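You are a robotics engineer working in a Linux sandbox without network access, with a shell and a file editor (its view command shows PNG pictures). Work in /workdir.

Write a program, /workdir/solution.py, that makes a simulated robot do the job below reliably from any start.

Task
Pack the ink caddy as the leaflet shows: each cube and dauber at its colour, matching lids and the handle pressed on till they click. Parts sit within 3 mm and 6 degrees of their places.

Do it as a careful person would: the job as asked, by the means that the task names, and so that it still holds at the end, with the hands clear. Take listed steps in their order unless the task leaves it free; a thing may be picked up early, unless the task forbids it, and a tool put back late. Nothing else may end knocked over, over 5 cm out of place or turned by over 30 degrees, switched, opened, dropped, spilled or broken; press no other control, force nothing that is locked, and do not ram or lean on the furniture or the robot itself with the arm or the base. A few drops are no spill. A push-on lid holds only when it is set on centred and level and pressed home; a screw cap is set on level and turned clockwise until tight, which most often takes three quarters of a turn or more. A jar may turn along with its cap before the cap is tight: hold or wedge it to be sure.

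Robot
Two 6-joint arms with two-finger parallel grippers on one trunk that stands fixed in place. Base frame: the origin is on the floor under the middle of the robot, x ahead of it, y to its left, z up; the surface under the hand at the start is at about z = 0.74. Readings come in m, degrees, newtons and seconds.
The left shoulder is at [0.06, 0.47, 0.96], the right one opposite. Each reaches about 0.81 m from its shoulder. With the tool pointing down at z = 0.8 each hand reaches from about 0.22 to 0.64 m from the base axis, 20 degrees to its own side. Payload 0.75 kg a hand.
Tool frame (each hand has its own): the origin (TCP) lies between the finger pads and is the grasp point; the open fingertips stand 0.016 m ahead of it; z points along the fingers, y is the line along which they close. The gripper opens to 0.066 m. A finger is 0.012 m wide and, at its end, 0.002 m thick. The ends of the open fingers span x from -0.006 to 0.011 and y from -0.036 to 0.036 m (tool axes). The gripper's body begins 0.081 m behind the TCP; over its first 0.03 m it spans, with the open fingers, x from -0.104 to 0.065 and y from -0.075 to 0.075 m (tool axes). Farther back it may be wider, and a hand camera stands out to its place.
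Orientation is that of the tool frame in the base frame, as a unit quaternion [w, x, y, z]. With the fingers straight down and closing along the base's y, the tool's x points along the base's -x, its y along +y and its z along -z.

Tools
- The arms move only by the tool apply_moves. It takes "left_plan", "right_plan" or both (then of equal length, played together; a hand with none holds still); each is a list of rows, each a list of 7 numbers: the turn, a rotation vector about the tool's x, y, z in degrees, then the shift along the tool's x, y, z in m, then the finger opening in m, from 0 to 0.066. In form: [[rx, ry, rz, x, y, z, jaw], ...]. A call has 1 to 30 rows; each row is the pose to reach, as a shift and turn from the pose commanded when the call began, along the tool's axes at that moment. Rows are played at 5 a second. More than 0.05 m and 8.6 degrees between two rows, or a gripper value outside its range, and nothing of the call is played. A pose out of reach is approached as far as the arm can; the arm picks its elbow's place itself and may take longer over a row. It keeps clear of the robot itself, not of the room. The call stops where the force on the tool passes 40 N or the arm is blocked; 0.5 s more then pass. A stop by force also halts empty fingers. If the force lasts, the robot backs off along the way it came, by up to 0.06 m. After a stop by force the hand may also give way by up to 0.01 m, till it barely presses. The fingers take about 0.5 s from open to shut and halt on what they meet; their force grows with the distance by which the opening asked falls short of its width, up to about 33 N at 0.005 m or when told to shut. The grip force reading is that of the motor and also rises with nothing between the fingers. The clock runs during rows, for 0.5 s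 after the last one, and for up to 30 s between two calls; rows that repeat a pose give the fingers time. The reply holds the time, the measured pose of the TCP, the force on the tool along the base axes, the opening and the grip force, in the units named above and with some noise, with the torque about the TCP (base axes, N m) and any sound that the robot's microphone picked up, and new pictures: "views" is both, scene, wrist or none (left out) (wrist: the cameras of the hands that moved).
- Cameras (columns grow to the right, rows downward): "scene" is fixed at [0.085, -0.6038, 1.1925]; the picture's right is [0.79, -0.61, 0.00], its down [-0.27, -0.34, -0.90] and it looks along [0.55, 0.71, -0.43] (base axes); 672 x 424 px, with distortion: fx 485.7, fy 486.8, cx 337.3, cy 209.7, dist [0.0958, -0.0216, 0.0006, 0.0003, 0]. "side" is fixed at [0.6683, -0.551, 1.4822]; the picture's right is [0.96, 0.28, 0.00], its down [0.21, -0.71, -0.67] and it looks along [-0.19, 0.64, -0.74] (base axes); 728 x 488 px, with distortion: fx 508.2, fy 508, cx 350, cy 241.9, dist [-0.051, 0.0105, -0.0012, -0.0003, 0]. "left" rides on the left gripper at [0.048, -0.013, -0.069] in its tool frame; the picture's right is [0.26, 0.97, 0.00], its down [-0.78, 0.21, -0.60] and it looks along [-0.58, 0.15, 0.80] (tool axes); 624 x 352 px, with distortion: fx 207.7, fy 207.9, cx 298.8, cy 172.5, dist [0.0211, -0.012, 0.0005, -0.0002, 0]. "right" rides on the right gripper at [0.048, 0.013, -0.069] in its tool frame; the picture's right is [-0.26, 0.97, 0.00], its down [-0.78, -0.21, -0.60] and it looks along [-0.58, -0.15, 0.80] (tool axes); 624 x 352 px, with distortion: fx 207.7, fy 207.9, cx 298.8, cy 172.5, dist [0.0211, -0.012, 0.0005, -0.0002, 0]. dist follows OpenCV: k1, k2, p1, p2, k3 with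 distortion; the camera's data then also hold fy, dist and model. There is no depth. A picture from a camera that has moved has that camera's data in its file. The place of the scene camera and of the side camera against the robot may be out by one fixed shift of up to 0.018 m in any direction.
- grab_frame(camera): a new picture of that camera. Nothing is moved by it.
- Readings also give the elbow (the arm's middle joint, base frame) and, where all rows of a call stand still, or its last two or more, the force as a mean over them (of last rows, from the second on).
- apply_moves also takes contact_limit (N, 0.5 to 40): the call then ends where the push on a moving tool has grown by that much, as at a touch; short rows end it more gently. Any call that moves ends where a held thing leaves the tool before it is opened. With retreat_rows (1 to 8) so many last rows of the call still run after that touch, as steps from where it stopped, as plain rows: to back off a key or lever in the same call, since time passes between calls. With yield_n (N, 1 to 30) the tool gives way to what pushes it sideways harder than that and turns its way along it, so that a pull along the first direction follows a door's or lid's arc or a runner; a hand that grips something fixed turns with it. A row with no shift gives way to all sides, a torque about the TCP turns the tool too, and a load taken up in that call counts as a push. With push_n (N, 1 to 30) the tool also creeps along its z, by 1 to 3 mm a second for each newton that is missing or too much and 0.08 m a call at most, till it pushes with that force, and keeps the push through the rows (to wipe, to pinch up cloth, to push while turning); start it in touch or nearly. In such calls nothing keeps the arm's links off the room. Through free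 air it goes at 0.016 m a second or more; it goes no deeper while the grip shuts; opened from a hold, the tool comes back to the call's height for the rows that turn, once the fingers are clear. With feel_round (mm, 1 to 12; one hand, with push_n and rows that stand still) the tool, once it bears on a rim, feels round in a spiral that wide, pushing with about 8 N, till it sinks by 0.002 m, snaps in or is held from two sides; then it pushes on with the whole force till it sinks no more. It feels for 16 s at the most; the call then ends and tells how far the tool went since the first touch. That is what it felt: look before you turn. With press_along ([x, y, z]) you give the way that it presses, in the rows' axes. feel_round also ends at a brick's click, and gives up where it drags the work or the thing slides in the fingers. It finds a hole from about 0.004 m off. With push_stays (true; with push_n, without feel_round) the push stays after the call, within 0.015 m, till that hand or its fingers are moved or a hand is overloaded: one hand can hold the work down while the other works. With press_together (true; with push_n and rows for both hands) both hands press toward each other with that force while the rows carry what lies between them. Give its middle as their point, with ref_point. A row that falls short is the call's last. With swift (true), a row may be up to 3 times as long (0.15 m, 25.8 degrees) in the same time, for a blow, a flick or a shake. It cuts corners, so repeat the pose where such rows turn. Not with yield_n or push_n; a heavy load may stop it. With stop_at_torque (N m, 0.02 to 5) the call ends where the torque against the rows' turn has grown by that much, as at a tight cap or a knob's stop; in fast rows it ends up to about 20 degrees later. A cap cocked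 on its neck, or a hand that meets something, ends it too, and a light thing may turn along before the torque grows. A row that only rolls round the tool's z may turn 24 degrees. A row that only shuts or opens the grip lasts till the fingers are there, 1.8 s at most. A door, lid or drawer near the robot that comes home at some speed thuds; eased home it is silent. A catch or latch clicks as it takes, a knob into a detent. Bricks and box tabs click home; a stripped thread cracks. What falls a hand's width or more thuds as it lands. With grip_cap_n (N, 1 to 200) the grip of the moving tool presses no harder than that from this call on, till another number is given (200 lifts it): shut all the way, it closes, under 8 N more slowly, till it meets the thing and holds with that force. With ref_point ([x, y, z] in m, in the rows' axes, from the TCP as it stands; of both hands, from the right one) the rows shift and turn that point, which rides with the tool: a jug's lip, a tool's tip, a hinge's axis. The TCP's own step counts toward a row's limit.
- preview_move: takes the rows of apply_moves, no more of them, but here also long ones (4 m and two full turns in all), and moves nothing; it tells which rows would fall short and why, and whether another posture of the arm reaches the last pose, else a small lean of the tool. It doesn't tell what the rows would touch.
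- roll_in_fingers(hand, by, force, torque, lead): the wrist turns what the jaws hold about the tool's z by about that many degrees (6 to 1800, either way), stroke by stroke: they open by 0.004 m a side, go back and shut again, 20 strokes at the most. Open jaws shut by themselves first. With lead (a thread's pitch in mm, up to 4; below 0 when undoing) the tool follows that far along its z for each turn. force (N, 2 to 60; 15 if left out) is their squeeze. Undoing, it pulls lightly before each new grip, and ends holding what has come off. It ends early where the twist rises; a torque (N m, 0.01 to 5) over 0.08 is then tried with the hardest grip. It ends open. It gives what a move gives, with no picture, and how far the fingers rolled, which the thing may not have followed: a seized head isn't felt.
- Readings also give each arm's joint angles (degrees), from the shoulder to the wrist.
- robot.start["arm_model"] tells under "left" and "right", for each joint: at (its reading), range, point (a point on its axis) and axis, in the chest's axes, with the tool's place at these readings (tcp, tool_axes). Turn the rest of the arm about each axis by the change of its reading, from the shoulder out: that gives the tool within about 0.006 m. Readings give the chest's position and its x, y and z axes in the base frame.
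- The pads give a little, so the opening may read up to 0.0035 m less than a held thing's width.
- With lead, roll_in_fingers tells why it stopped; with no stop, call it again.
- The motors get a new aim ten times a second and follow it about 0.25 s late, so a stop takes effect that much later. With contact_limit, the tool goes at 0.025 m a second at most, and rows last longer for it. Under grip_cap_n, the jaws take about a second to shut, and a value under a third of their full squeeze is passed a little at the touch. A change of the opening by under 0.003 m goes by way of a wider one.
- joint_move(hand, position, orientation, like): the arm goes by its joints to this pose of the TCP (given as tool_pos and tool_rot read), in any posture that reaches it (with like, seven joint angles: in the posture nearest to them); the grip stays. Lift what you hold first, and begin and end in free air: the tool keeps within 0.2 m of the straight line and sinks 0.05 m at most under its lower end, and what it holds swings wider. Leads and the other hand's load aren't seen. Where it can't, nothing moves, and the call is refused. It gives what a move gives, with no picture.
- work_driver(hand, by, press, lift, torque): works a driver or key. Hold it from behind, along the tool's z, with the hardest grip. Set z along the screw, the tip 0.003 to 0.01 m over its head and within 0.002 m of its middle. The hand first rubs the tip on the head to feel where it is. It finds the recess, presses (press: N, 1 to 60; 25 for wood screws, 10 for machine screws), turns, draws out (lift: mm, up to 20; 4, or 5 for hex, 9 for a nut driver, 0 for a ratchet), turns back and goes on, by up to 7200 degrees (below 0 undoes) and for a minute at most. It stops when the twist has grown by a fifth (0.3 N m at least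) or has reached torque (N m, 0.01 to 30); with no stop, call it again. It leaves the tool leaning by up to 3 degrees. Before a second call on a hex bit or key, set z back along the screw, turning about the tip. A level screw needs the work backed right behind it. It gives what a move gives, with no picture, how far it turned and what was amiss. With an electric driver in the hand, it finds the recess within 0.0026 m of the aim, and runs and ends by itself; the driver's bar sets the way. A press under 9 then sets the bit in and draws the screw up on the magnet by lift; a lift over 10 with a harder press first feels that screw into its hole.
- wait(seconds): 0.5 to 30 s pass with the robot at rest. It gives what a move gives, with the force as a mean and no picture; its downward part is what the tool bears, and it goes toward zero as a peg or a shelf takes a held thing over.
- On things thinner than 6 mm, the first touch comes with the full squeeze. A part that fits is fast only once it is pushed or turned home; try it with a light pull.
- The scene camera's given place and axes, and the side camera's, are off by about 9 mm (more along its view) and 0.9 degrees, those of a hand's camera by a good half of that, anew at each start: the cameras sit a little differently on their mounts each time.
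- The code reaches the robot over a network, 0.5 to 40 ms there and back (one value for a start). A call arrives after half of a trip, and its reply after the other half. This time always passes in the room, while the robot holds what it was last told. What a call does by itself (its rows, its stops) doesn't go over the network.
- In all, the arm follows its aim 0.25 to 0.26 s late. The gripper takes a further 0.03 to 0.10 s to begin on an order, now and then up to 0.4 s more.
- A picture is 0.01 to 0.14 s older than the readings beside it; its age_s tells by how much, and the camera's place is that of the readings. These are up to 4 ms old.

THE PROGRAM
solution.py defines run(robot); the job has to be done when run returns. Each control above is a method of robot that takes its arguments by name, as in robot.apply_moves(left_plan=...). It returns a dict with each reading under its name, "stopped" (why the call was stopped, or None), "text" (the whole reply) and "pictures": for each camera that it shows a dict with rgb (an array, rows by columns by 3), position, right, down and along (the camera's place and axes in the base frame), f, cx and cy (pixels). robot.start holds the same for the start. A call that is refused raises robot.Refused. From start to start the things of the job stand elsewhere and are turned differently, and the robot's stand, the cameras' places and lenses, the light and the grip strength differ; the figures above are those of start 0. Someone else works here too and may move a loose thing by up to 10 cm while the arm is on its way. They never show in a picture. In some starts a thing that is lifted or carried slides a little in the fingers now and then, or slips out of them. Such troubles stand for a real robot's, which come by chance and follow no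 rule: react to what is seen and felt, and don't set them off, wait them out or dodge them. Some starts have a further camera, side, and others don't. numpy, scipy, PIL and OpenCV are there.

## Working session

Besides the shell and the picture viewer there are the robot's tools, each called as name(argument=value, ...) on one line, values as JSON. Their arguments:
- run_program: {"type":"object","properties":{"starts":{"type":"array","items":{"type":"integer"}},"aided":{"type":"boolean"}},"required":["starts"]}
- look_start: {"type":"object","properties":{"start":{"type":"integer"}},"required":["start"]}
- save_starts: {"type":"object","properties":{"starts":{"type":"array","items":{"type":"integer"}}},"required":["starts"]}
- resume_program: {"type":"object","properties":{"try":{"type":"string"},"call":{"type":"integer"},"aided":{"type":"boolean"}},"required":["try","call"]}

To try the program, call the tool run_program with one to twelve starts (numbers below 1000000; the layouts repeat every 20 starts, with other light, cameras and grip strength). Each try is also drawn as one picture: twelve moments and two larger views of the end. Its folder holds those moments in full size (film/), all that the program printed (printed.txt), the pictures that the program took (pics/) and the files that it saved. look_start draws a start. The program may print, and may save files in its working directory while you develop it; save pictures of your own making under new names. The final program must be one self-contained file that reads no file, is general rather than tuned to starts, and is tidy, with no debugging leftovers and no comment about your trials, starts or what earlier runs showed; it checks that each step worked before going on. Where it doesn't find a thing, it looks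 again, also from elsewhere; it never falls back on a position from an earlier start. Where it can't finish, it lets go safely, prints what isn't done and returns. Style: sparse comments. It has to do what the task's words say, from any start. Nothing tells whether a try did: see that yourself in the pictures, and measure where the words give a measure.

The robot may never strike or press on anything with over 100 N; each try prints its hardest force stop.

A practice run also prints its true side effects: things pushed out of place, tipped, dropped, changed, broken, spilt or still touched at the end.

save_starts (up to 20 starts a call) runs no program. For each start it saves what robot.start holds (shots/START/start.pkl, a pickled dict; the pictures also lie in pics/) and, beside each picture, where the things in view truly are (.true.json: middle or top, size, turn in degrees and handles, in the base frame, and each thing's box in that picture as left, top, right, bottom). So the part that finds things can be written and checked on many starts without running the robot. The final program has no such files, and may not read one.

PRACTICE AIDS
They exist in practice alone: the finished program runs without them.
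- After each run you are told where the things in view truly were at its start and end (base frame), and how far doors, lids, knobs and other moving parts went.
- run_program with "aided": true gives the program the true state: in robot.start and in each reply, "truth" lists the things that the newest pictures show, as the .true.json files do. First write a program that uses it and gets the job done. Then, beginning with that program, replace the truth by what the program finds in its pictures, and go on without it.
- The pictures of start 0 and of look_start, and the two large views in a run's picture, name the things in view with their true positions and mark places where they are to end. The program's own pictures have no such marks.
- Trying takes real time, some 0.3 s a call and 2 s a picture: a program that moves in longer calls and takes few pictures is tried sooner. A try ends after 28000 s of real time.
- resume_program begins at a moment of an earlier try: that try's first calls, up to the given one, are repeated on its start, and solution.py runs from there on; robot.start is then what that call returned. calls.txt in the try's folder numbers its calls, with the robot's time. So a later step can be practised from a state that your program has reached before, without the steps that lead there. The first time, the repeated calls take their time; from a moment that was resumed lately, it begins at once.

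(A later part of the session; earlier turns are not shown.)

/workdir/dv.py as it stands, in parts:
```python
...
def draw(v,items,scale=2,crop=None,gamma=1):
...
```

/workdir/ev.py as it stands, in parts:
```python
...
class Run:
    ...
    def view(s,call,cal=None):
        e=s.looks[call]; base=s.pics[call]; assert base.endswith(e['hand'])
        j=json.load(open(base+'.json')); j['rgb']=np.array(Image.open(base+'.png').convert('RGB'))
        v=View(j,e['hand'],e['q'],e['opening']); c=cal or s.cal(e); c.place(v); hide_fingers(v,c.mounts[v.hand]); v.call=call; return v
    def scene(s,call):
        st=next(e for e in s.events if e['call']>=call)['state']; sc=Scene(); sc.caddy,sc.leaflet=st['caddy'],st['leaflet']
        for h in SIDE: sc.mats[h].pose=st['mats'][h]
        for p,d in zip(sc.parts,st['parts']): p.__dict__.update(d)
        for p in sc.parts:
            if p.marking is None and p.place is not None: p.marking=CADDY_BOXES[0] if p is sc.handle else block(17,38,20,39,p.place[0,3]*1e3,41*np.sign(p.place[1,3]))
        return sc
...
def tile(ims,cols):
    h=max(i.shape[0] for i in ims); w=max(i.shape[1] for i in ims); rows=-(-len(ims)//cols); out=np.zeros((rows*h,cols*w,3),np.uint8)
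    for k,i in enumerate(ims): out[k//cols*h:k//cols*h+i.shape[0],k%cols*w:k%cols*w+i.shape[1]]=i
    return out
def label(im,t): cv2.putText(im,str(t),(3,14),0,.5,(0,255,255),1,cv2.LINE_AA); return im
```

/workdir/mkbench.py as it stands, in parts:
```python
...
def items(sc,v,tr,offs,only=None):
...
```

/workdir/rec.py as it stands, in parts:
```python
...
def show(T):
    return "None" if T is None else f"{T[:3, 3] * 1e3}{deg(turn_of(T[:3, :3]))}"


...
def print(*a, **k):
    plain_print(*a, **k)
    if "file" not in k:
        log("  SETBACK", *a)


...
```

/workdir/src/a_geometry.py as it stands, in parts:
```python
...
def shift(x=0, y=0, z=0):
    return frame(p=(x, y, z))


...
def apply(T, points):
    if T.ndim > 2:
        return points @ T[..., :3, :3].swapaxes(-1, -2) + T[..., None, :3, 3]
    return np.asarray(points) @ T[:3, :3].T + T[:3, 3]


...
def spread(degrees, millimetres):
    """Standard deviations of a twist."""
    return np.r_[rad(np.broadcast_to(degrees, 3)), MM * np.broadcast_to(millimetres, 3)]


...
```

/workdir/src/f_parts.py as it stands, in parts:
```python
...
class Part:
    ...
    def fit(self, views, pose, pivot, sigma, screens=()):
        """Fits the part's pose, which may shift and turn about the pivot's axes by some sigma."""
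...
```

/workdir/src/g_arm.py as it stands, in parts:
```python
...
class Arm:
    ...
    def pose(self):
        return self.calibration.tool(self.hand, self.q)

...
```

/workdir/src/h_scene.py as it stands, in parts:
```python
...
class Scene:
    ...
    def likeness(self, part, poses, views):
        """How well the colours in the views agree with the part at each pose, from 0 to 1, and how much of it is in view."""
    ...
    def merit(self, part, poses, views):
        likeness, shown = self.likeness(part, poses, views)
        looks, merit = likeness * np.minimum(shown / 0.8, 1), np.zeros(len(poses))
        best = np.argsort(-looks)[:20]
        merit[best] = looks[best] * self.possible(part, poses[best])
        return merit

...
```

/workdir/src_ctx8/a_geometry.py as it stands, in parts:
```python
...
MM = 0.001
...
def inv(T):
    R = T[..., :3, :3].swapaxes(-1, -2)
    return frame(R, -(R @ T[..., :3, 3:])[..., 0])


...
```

```bash
cd /workdir && export OMP_NUM_THREADS=1; cat > b12.py <<'E'
from ev import *
ims=[]
for folder,k in (('027_start58',1),('027_start56',1),('027_start30',1),('026_start28',1)):
    r=Run(folder); adv=[e for e in r.events if e['kind']=='advance' and e['part']=='handle']
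    c=[c for c,e in r.looks.items() if c>adv[0]['call'] and e['by']=='pick'][k]
    sc=r.scene(adv[0]['call']); v=r.view(c); h=sc.handle; g=h.pose
    for d in (0,12):
        p=g@shift(d*MM,0); f=h.fit([v],p,shift(*apply(p,h.painted.pose[:3,3])),spread([.5,.5,8],[3,3,1.5]))
        print(folder,d,show(inv(g)@f.pose),round(f.share,2),sc.likeness(h,f.pose[None],[v]),sc.merit(h,f.pose[None],[v]))
        ims.append(label(draw(v,[(h.edges,f.pose)],2.5,(0,240,200,380),.8),f"{folder} {d}"))
cv2.imwrite('v/a.png',tile(ims,4))
E
python b12.py
```

```text
027_start58 0 [-1.64 -2.04 -1.17] [-0.05  0.2   0.08] 0.77 (array([0.79]), array([0.57])) [0.56]
027_start58 12 [11.13 -3.02 -2.43] [-0.38  0.13  0.07] 0.66 (array([0.9]), array([0.65])) [0.73]
027_start56 0 [-1.82 -2.31 -0.61] [-0.07  0.09  0.28] 0.73 (array([0.42]), array([0.56])) [0.29]
027_start56 12 [11.89 -2.23 -0.2 ] [-0.06  0.03  0.27] 0.45 (array([0.64]), array([0.63])) [0.5]
027_start30 0 [-1.36 -1.95 -0.69] [-0.01  0.05  0.07] 0.82 (array([0.85]), array([0.68])) [0.73]
027_start30 12 [11.6  -2.35 -0.79] [-0.27  0.06  0.02] 0.62 (array([0.91]), array([0.77])) [0.88]
026_start28 0 [0.48 0.16 1.34] [ 0.04 -0.09 -1.38] 0.52 (array([0.8]), array([0.56])) [0.56]
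026_start28 12 [11.3  -0.94  0.26] [ 0.11  0.08 -0.89] 0.46 (array([0.76]), array([0.75])) [0.72]
```

View /workdir/v/a.png

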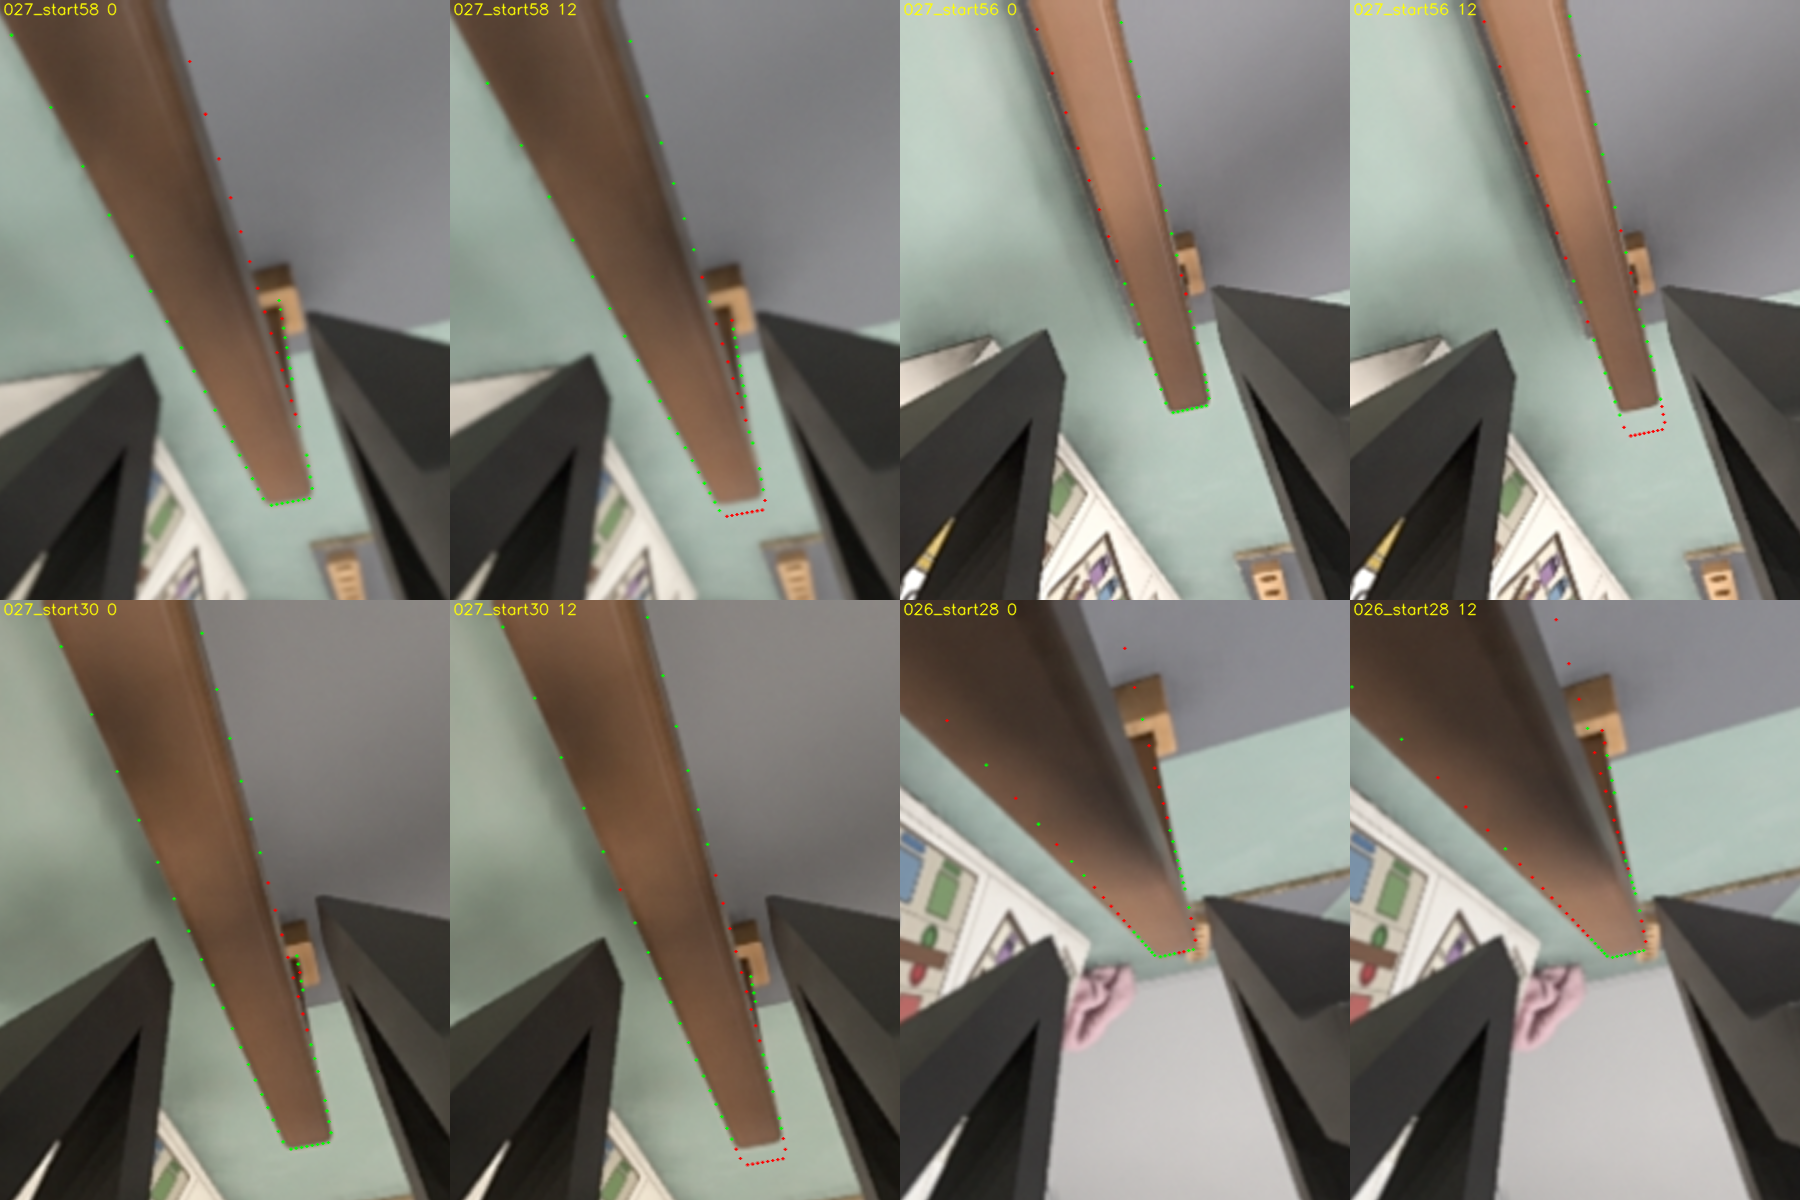

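```bash
cd /workdir && ls && wc -l src/* && cat mk.sh
```

```text
C7.pkl
__pycache__
a1.py
a10.py
a11.py
a12.py
a13.py
a2.py
a3.py
a4.py
a5.py
a6.py
a7.py
a8.py
a9.py
b1.py
b10.py
b11.py
b12.py
b2.py
b3.py
b4.py
b5.py
b6.py
b7.py
b8.py
b9.py
bench
bench.py
c7.pkl
caddyfit.pkl
cal0.pkl
cal7.pkl
dev
dv.py
e1.py
e2.py
ed.py
ev.py
exp1.py
exp10.py
exp11.py
exp2.py
exp3.py
exp4.py
exp5.py
exp6.py
exp7.py
exp8.py
exp9.py
exp_common.py
fitcaddy.py
handle.pkl
held2.pkl
lg.py
m7.pkl
mk.sh
mkbench.py
mont.py
p1.py
p2.py
p3.py
p4.py
p5.py
p6.py
p7.py
pics
rec.py
runs
shots
show_truth.py
solution.py
src
src_ctx4
src_ctx5
src_ctx7
src_ctx8
start0
state1.pkl
state2.pkl
sv.py
t1.py
t10.py
t11.py
t12.py
t13.py
t14.py
t15.py
t16.py
t17.py
t18.py
t19.py
t2.py
t20.py
t21.py
t22.py
t23.py
t24.py
t25.py
t26.py
t27.py
t28.py
t29.py
t3.py
t30.py
t4.py
t5.py
t6.py
t7.py
t8.py
t9.py
u1.py
u10.py
u11.py
u12.py
u13.py
u14.py
u15.py
u16.py
u17.py
u18.py
u19.py
u2.py
u3.py
u4.py
u5.py
u6.py
u7.py
u8.py
u9.py
v
w1.py
w2.py
w3.py
w4.py
w5.py
x1.py
x2.py
x3.py
y1.py
y10.py
y11.py
y12.py
y2.py
y3.py
y4.py
y5.py
y6.py
y7.py
y8.py
y9.py
z1.py
z2.py
z3.py
z4.py
z5.py
  213 src/a_geometry.py
  196 src/b_vision.py
  151 src/c_caddy.py
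   76 src/d_hand.py
   65 src/e_calibration.py
  292 src/f_parts.py
  179 src/g_arm.py
  238 src/h_scene.py
  159 src/i_plan.py
  454 src/j_job.py
 2023 total
#!/bin/bash
# mk.sh: dev build (with logging);  mk.sh final: the plain program
cd /workdir
if [ "$1" = final ]; then cat src/[a-z]_*.py > solution.py; else cat src/[a-z]_*.py rec.py > solution.py; fi
python -m py_compile solution.py
```

```bash
cd /workdir && cat src/a_geometry.py src/b_vision.py
```

```text
"""Packs the ink caddy in the leaflet's order: cubes, lids, daubers, handle.

The caddy is drawn into reach of both arms. All poses come from fitting the edges of
simple models to the wrist pictures; the caddy also serves to calibrate the arms.
"""
import itertools
from contextlib import suppress
from copy import copy

import cv2
import numpy as np
from scipy.optimize import least_squares, linear_sum_assignment
from scipy.spatial.transform import Rotation

rad, deg, norm = np.radians, np.degrees, np.linalg.norm
MM = 0.001
X, Y, Z = np.eye(3)
CORNERS = np.array(list(itertools.product((-1, 1), repeat=3)))
TABLE = 0.74


# ---------------------------------------------------------------- geometry

def frame(R=np.eye(3), p=(0, 0, 0)):
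    """A pose, or a stack of poses."""
    T = np.zeros((*np.broadcast_shapes(np.shape(R)[:-2], np.shape(p)[:-1]), 4, 4))
    T[..., :3, :3], T[..., :3, 3], T[..., 3, 3] = R, p, 1
    return T


def shift(x=0, y=0, z=0):
    return frame(p=(x, y, z))


def inv(T):
    R = T[..., :3, :3].swapaxes(-1, -2)
    return frame(R, -(R @ T[..., :3, 3:])[..., 0])


def apply(T, points):
    if T.ndim > 2:
        return points @ T[..., :3, :3].swapaxes(-1, -2) + T[..., None, :3, 3]
    return np.asarray(points) @ T[:3, :3].T + T[:3, 3]


def moved(T, step):
    return frame(T[..., :3, :3], T[..., :3, 3] + step)


def about(axis):
    """The function that gives the rotations about this axis."""
    cross = np.cross(np.eye(3), axis)

    def rotation(angle):
        angle = np.asarray(angle)[..., None, None]
        return np.eye(3) + np.sin(angle) * cross + (1 - np.cos(angle)) * (cross @ cross)
    return rotation


ry, rz = about(Y), about(Z)


def turn(vector):
    return cv2.Rodrigues(np.asarray(vector, float))[0]


def turn_of(R):
    return Rotation.from_matrix(R).as_rotvec()


def twist(x):
    return frame(turn(x[:3]), x[3:6])


def twist_of(T):
    return np.r_[turn_of(T[:3, :3]), T[:3, 3]]


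def apart(A, B):
    """The distance between two poses, and the angle in degrees."""
    change = twist_of(inv(A) @ B)
    return norm(change[3:]), deg(norm(change[:3]))


def flat(x, y, yaw=0.0, z=TABLE):
    return frame(rz(yaw), (x, y, z))


def yaw_of(T):
    return np.arctan2(T[1, 0], T[0, 0])


def tilt_of(T):
    return deg(np.arccos(np.clip(T[2, 2], -1, 1)))


def unit(v):
    v = np.asarray(v, float)
    return v / np.sqrt(v * v @ np.ones((v.shape[-1], 1)) + 1e-24)


def largest(v):
    return np.maximum(np.maximum(v[..., 0], v[..., 1]), v[..., 2])


def wrap(angle, period=2 * np.pi):
    return (angle + period / 2) % period - period / 2


def spread(degrees, millimetres):
    """Standard deviations of a twist."""
    return np.r_[rad(np.broadcast_to(degrees, 3)), MM * np.broadcast_to(millimetres, 3)]


def pointing(position, heading=0.0, lean=0.0):
    """Tool pose with the fingers down, leaning by so many degrees toward the heading."""
    return frame(rz(rad(heading)) @ ry(np.pi - rad(lean)), position)


class Box:
    def __init__(self, pose, half):
        self.pose, self.half = pose, np.asarray(half, float)

    def placed(self, T):
        return Box(T @ self.pose, self.half)

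    def distance(self, points):
        beyond = abs((points - self.pose[:3, 3]) @ self.pose[:3, :3]) - self.half
        return np.sqrt(np.maximum(beyond, 0) ** 2 @ np.ones(3)) + np.minimum(largest(beyond), 0)

    def hides(self, points, eye, margin=0.0):
        """Whether the box lies between each point and the eye."""
        start = (points - self.pose[:3, 3]) @ self.pose[:3, :3]
        way = (eye - points) @ self.pose[:3, :3] + 1e-12
        middle, span = -start / way, (self.half + margin) / abs(way)
        enter, leave = largest(middle - span), -largest(-middle - span)
        return (enter < leave) & (leave > 0) & (enter < 1)

    def crust(self, step):
        """Points on the surface, at most a step apart."""
        grid = np.stack(np.meshgrid(*[np.linspace(-1, 1, int(2 * half / step) + 2) for half in self.half]), -1).reshape(-1, 3)
        return apply(self.pose, grid[abs(grid).max(1) == 1] * self.half)

    @property
    def corners(self):
        return apply(self.pose, CORNERS * self.half)


def block(half_x, half_y, bottom, top, x=0.0, y=0.0):
    """An upright box, given in millimetres."""
    return Box(shift(x * MM, y * MM, (bottom + top) / 2 * MM), np.array([half_x, half_y, (top - bottom) / 2]) * MM)


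# ---------------------------------------------------------------- kinematics

SIDE, OTHER = {"left": 1, "right": -1}, {"left": "right", "right": "left"}
UPPER_ARM, BEND, FOREARM, HAND = np.hypot(0.0596, 0.3), np.arctan2(0.0596, 0.3), 0.3, 0.1997
LOWEST, HIGHEST = rad([-170, -60, 26, -120, 9, -168]), rad([170, 68, 150, 120, 120, 168])


def shoulder(hand):
    return np.array([0.06, 0.47 * SIDE[hand], 0.96])


def bearing(hand, spot):
    x, y, _ = spot - shoulder(hand)
    return deg(np.arctan2(y, x))


def forward(hand, q):
    s = -SIDE[hand]
    waist = rz(s * q[0])
    forearm = waist @ ry(q[1] + q[2])
    R = forearm @ rz(s * q[3]) @ ry(q[4]) @ rz(s * q[5])
    upper = waist @ ry(q[1] + BEND)[:, 2] * UPPER_ARM
    return frame(R, shoulder(hand) + upper + forearm[:, 2] * FOREARM + R[:, 2] * HAND)


def inverse(hand, T):
    """Joint angles for tool poses; beyond reach, those of the nearly stretched arm."""
    s = -SIDE[hand]
    x, y, z = np.moveaxis(T[..., :3, 3] - T[..., :3, 2] * HAND - shoulder(hand), -1, 0)
    c = np.clip((x * x + y * y + z * z - UPPER_ARM ** 2 - FOREARM ** 2) / (2 * UPPER_ARM * FOREARM), -1, 0.985)
    bend, waist = np.arccos(c), np.arctan2(y, x)
    upper = np.arctan2(np.hypot(x, y), z) - np.arctan2(FOREARM * np.sin(bend), UPPER_ARM + FOREARM * c)
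    M = (rz(waist) @ ry(upper + bend)).swapaxes(-1, -2) @ T[..., :3, :3]
    return np.stack([s * waist, upper - BEND, bend + BEND, s * np.arctan2(M[..., 1, 2], M[..., 0, 2]),
                     np.arccos(np.clip(M[..., 2, 2], -1, 1)), s * np.arctan2(M[..., 2, 1], -M[..., 2, 0])], -1)


def jacobian(hand, q):
    """Twist of the tool, in its own frame, for each joint."""
    back = inv(forward(hand, q))
    return np.array([twist_of(back @ forward(hand, q + step)) for step in np.eye(6) * 1e-6]).T / 1e-6


def joints_read(hand, reply):
    """Joint angles from both the joints' and the tool's readings."""
    q = rad(reply[f"{hand}_joint angles"])[[0, 1, 3, 4, 5, 6]]
    w, x, y, z = reply[f"{hand}_tool_rot"]
    read = frame(Rotation.from_quat([x, y, z, w]).as_matrix(), reply[f"{hand}_tool_pos"])
    J = jacobian(hand, q) / spread(0.06, 0.1)[:, None]
    miss = twist_of(inv(forward(hand, q)) @ read) / spread(0.06, 0.1)
    return q + np.linalg.solve(J.T @ J + np.eye(6) / rad(0.045) ** 2, J.T @ miss)


def nominal_mount(hand):
    s = SIDE[hand]
    along = unit([-0.5756, 0.1522 * s, 0.8034])
    right = unit(np.cross(along, Z)) * np.sign(np.cross(along, Z)[1])
    return frame(np.c_[right, np.cross(along, right), along], (0.048, -0.013 * s, -0.069))


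# ---------------------------------------------------------------- pictures and edge fitting

DARK = -np.ones(3) / np.sqrt(3)
HUES = {"red": (-5, 12, 0.36), "orange": (22, 6, 0.56), "yellow": (48, 10, 0.45),
        "green": (114, 24, 0.25), "blue": (217, 14, 0.35), "purple": (265, 18, 0.3)}

# ranges of hue, saturation and brightness, relative to the caddy's white
SHADES = {"walnut": (2, 36, 0.22, 0.8, 0.03, 0.75), "wood": (17, 52, 0.22, 0.63, 0.08, 9), "black": (-360, 360, -1, 2, -1, 0.38),
          "label": (-360, 360, -1, 0.26, 0.3, 9), "paper": (-360, 360, -1, 0.1, 0.5, 9),
          "table": (148, 202, 0.07, 0.3, 0.2, 9), "felt": (205, 260, 0.04, 0.25, 0.2, 0.75)}
SHADES.update({name: (hue - by, hue + by, least, 2, 0.12, 9) for name, (hue, by, least) in HUES.items()})
SHADES.update({"pale " + name: (hue - by, hue + by + 5, 0.4 * least + 0.1, 2, 0.12, 9) for name, (hue, by, least) in HUES.items()})
GLARING = {"pale orange", "pale yellow"}


def sample(image, pixels):
    grid = np.asarray(pixels, np.float32)
    values = cv2.remap(image, grid.reshape(len(grid), -1, 2), None, cv2.INTER_LINEAR)
    return values.reshape(*grid.shape[:-1], *image.shape[2:])


class View:
    """An undistorted wrist picture, with the joint angles and the opening at which it was taken."""

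    def __init__(self, picture, hand, q, opening):
        self.hand, self.q, self.opening = hand, q, opening
        self.focal = np.array([picture["f"], picture.get("fy", picture["f"])])
        self.middle = np.array([picture["cx"], picture["cy"]])
        rgb = cv2.GaussianBlur(np.float32(picture["rgb"]), (0, 0), 0.55)
        lens = np.array([[self.focal[0], 0, self.middle[0]], [0, self.focal[1], self.middle[1]], [0, 0, 1]])
        grid, _ = cv2.initUndistortRectifyMap(lens, np.float64(picture.get("dist", np.zeros(5))), None, lens, rgb.shape[1::-1], cv2.CV_32FC2)
        self.rgb = np.maximum(cv2.remap(rgb, grid, None, cv2.INTER_CUBIC, borderMode=cv2.BORDER_REPLICATE), 0)
        self.free = 255 * np.uint8(((grid > 1) & (grid < np.array(rgb.shape[1::-1]) - 2)).all(2))
        self.pose = self.tool = self.white = None
        self.shades = {}

    def pixels(self, points):
        """Projects points given in the camera's frame."""
        return points[..., :2] / np.maximum(points[..., 2:], MM) * self.focal + self.middle

    def project(self, points):
        return self.pixels((points - self.pose[:3, 3]) @ self.pose[:3, :3])

    def on_plane(self, pixel, heights):
        ray = self.pose[:3, :3] @ np.r_[(pixel - self.middle) / self.focal, 1]
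        return self.pose[:3, 3] + np.multiply.outer((heights - self.pose[2, 3]) / min(ray[2], -0.02), ray)

    def usable(self, pixels):
        return sample(self.free, pixels) > 252

    def shows(self, points):
        return self.usable(self.project(np.atleast_2d(points)))

    def shade(self, name):
        """How well each pixel has this colour, from 0 to 255. An overexposed channel counts as the brightest."""
        if name not in self.shades:
            balanced = self.rgb / np.float32(self.white)
            balanced = np.where(self.rgb > 251, largest(balanced)[..., None], balanced)
            hue, saturation, value = cv2.split(cv2.cvtColor(balanced, cv2.COLOR_RGB2HSV))
            hue[hue > 310] -= 360
            limits, degree = list(SHADES[name]), 255.0
            if name in GLARING:
                glare = self.rgb[..., 0] > 249
                limits[:3] = limits[0] + 5 * glare, limits[1] + 15 * glare, limits[2] - 0.1 * glare
            for level, low, high, soft in zip((hue, saturation, value), limits[::2], limits[1::2], (4, 0.08, 0.1)):
                degree = degree * np.clip(0.5 + np.minimum(level - low, high - level) / soft, 0, 1)
            self.shades[name] = np.uint8(degree)
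        return self.shades[name]

    def has(self, name, pixels):
        return sample(self.shade(name), pixels) / 255

    def patches(self, name, tile):
        """Middle and area of each patch of this colour, cut into tiles of so many pixels."""
        mask = np.uint8(self.shade(name) & self.free > 127)
        mask = cv2.morphologyEx(cv2.morphologyEx(mask, cv2.MORPH_CLOSE, np.ones((5, 5))), cv2.MORPH_OPEN, np.ones((3, 3)))
        mask[::tile] = mask[:, ::tile] = 0
        _, _, stats, middles = cv2.connectedComponentsWithStats(mask)
        return list(zip(middles[1:], stats[1:, cv2.CC_STAT_AREA]))


def table_grid(cell):
    return np.meshgrid(np.arange(0.12, 0.9, cell), np.arange(-0.6, 0.7, cell))


def match_pattern(image, cell, pattern, size, yaws):
    """The best place of a pattern in a picture of the table from above, for each yaw; the best of these first."""
    x, y = table_grid(cell)
    a, b = np.meshgrid(*[np.arange(-size, size + 1) * cell] * 2)
    matches = []
    for yaw in rad(yaws):
        kernel = pattern(a * np.cos(yaw) + b * np.sin(yaw), b * np.cos(yaw) - a * np.sin(yaw))
        score = cv2.filter2D(np.float32(image), -1, np.float32(kernel), borderType=cv2.BORDER_CONSTANT)
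        best = np.unravel_index(score.argmax(), score.shape)
        matches.append((score[best], flat(x[best], y[best], yaw)))
    return [pose for _, pose in sorted(matches, key=lambda match: -match[0])]


def edge_rows(points, along, inward, contrast):
    """Edge samples: place, direction, the way to the inner side, and the colour step going in."""
    return np.concatenate(np.broadcast_arrays(*map(np.atleast_2d, (points, along, inward, contrast))), 1).astype(float)


def edges_at(T, edges):
    return edge_rows(apply(T, edges[:, :3]), edges[:, 3:6] @ T[:3, :3].T, edges[:, 6:9] @ T[:3, :3].T, edges[:, 9:])


def line_edge(a, b, inward, contrast, count):
    a, b = np.asarray(a, float), np.asarray(b, float)
    return edge_rows(a + (b - a) * ((np.arange(count) + 0.8) / (count + 0.6))[:, None], unit(b - a), inward, contrast)


def circle_edge(centre, radius, contrast, count=16):
    a = np.arange(count) * 2 * np.pi / count
    out = np.c_[np.cos(a), np.sin(a), 0 * a]
    return edge_rows(centre + radius * out, np.cross(Z, out), -out, contrast)


def square_edges(centre, half_x, half_y, contrast, count):
    corners = centre + np.array([[1, 1, 0], [-1, 1, 0], [-1, -1, 0], [1, -1, 0]]) * [half_x, half_y, 0]
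    return np.vstack([line_edge(a, b, unit(centre - (a + b) / 2), contrast, count)
                      for a, b in zip(corners, np.roll(corners, -1, 0))])


def match_edges(view, T, edges, reach):
    """Seeks each edge across its line. Gives which are in view, their normals, the place found and its strength."""
    points = apply(T, edges[:, :3])
    at = view.pixels(points)
    along = view.pixels(points + 1e-4 * edges[:, 3:6] @ T[:3, :3].T) - at
    inward = view.pixels(points + 1e-4 * edges[:, 6:9] @ T[:3, :3].T) - at
    normal = unit(along[:, ::-1] * [-1, 1])
    normal *= np.where((normal * inward).sum(1) < 0, -1, 1)[:, None]
    steps = np.arange(-reach - 1, reach + 1.1, 0.5)
    track = at[:, None] + normal[:, None] * steps[:, None]
    colours = sample(view.rgb, track)
    outer, inner = colours[:, :3].mean(1) + 20, colours[:, -3:].mean((1, 2))
    gain = np.clip(110 / (inner + 10), 1, 3)[:, None] * outer.mean(1, keepdims=True) / outer
    level = (colours * (gain * edges[:, 9:])[:, None]).sum(2)
    free = view.usable(track)
    slope = level[:, 2:] - level[:, :-2]
    before, here, after = slope[:, :-2], slope[:, 1:-1], slope[:, 2:]
    peaks = (here >= before) & (here >= after) & (here > 2.5) & free[:, :-4] & free[:, 4:]
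    merit = peaks * np.sqrt(np.maximum(here, 0)) * np.exp(-0.5 * (steps[2:-2] / (0.7 * reach)) ** 2)
    pick = np.arange(len(edges)), merit.argmax(1)
    a, b, c = before[pick], here[pick], after[pick]
    offset = steps[2:-2][pick[1]] + 0.25 * (a - c) / np.minimum(a - 2 * b + c, -1e-6)
    seen = free[:, len(steps) // 2] & (points[:, 2] > 0.015)
    return seen, normal, at + normal * offset[:, None], np.where(peaks[pick] & seen, b, 0)


class Fit:
    """A fitted pose, with the share and number of the model's visible edge samples that lie on real edges."""

    def __init__(self, pose, share=0.0, count=0.0, information=None, hidden=0.0):
        self.pose, self.share, self.count, self.information, self.hidden = pose, share, count, information, hidden


def fit_pose(views, model, pose, sigma, reaches=(6, 4, 3, 2, 2), others=(), prior=None):
    """Refines a pose on the views. The model gives its edge samples for an eye in its own frame."""
    prior = inv(pose if prior is None else prior)
    fit = Fit(pose)
    for reach in reaches:
        rows, misses, strengths, visible, hidden = [], [], [], 0, 0
        for view in views:
            eye = view.pose[:3, 3]
            edges = model(apply(inv(pose), eye))
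            for box in others:
                behind = box.hides(apply(pose, edges[:, :3]), eye, MM)
                edges, hidden = edges[~behind], hidden + behind.sum()
            if not len(edges):
                continue
            T = inv(view.pose) @ pose
            seen, normal, found, strength = match_edges(view, T, edges, reach)
            visible += seen.sum()
            use = strength > 0
            points, normal = edges[use, :3], normal[use]
            local = apply(T, points)
            at = view.pixels(local)
            by_shift = np.stack([((view.pixels(local + 1e-5 * T[:3, k]) - at) * normal).sum(1) for k in range(3)], 1) / 1e-5
            rows.append(np.c_[np.cross(points, by_shift), by_shift])
            misses.append(((found[use] - at) * normal).sum(1))
            strengths.append(np.minimum(strength[use] / 10, 1))
        if sum(map(len, misses)) < 8:
            return Fit(pose)
        J, miss, strength = np.vstack(rows), np.concatenate(misses), np.concatenate(strengths)
        off, step = twist_of(prior @ pose), np.zeros(6)
        for scale in np.array([0.5, 0.3, 0.2, 0.2]) * reach:
            weight = strength / (1 + ((miss - J @ step) / scale) ** 2) ** 2 / (0.4 * reach) ** 2
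            information = J.T @ (J * weight[:, None])
            step = np.linalg.solve(information + np.diag(sigma ** -2.0), J.T @ (weight * miss) - off / sigma ** 2)
        pose = pose @ twist(step)
        count = (strength * np.exp(-0.5 * ((miss - J @ step) / 0.7) ** 2)).sum()
        fit = Fit(pose, count / visible, count, information, hidden / (hidden + visible))
    return fit
```

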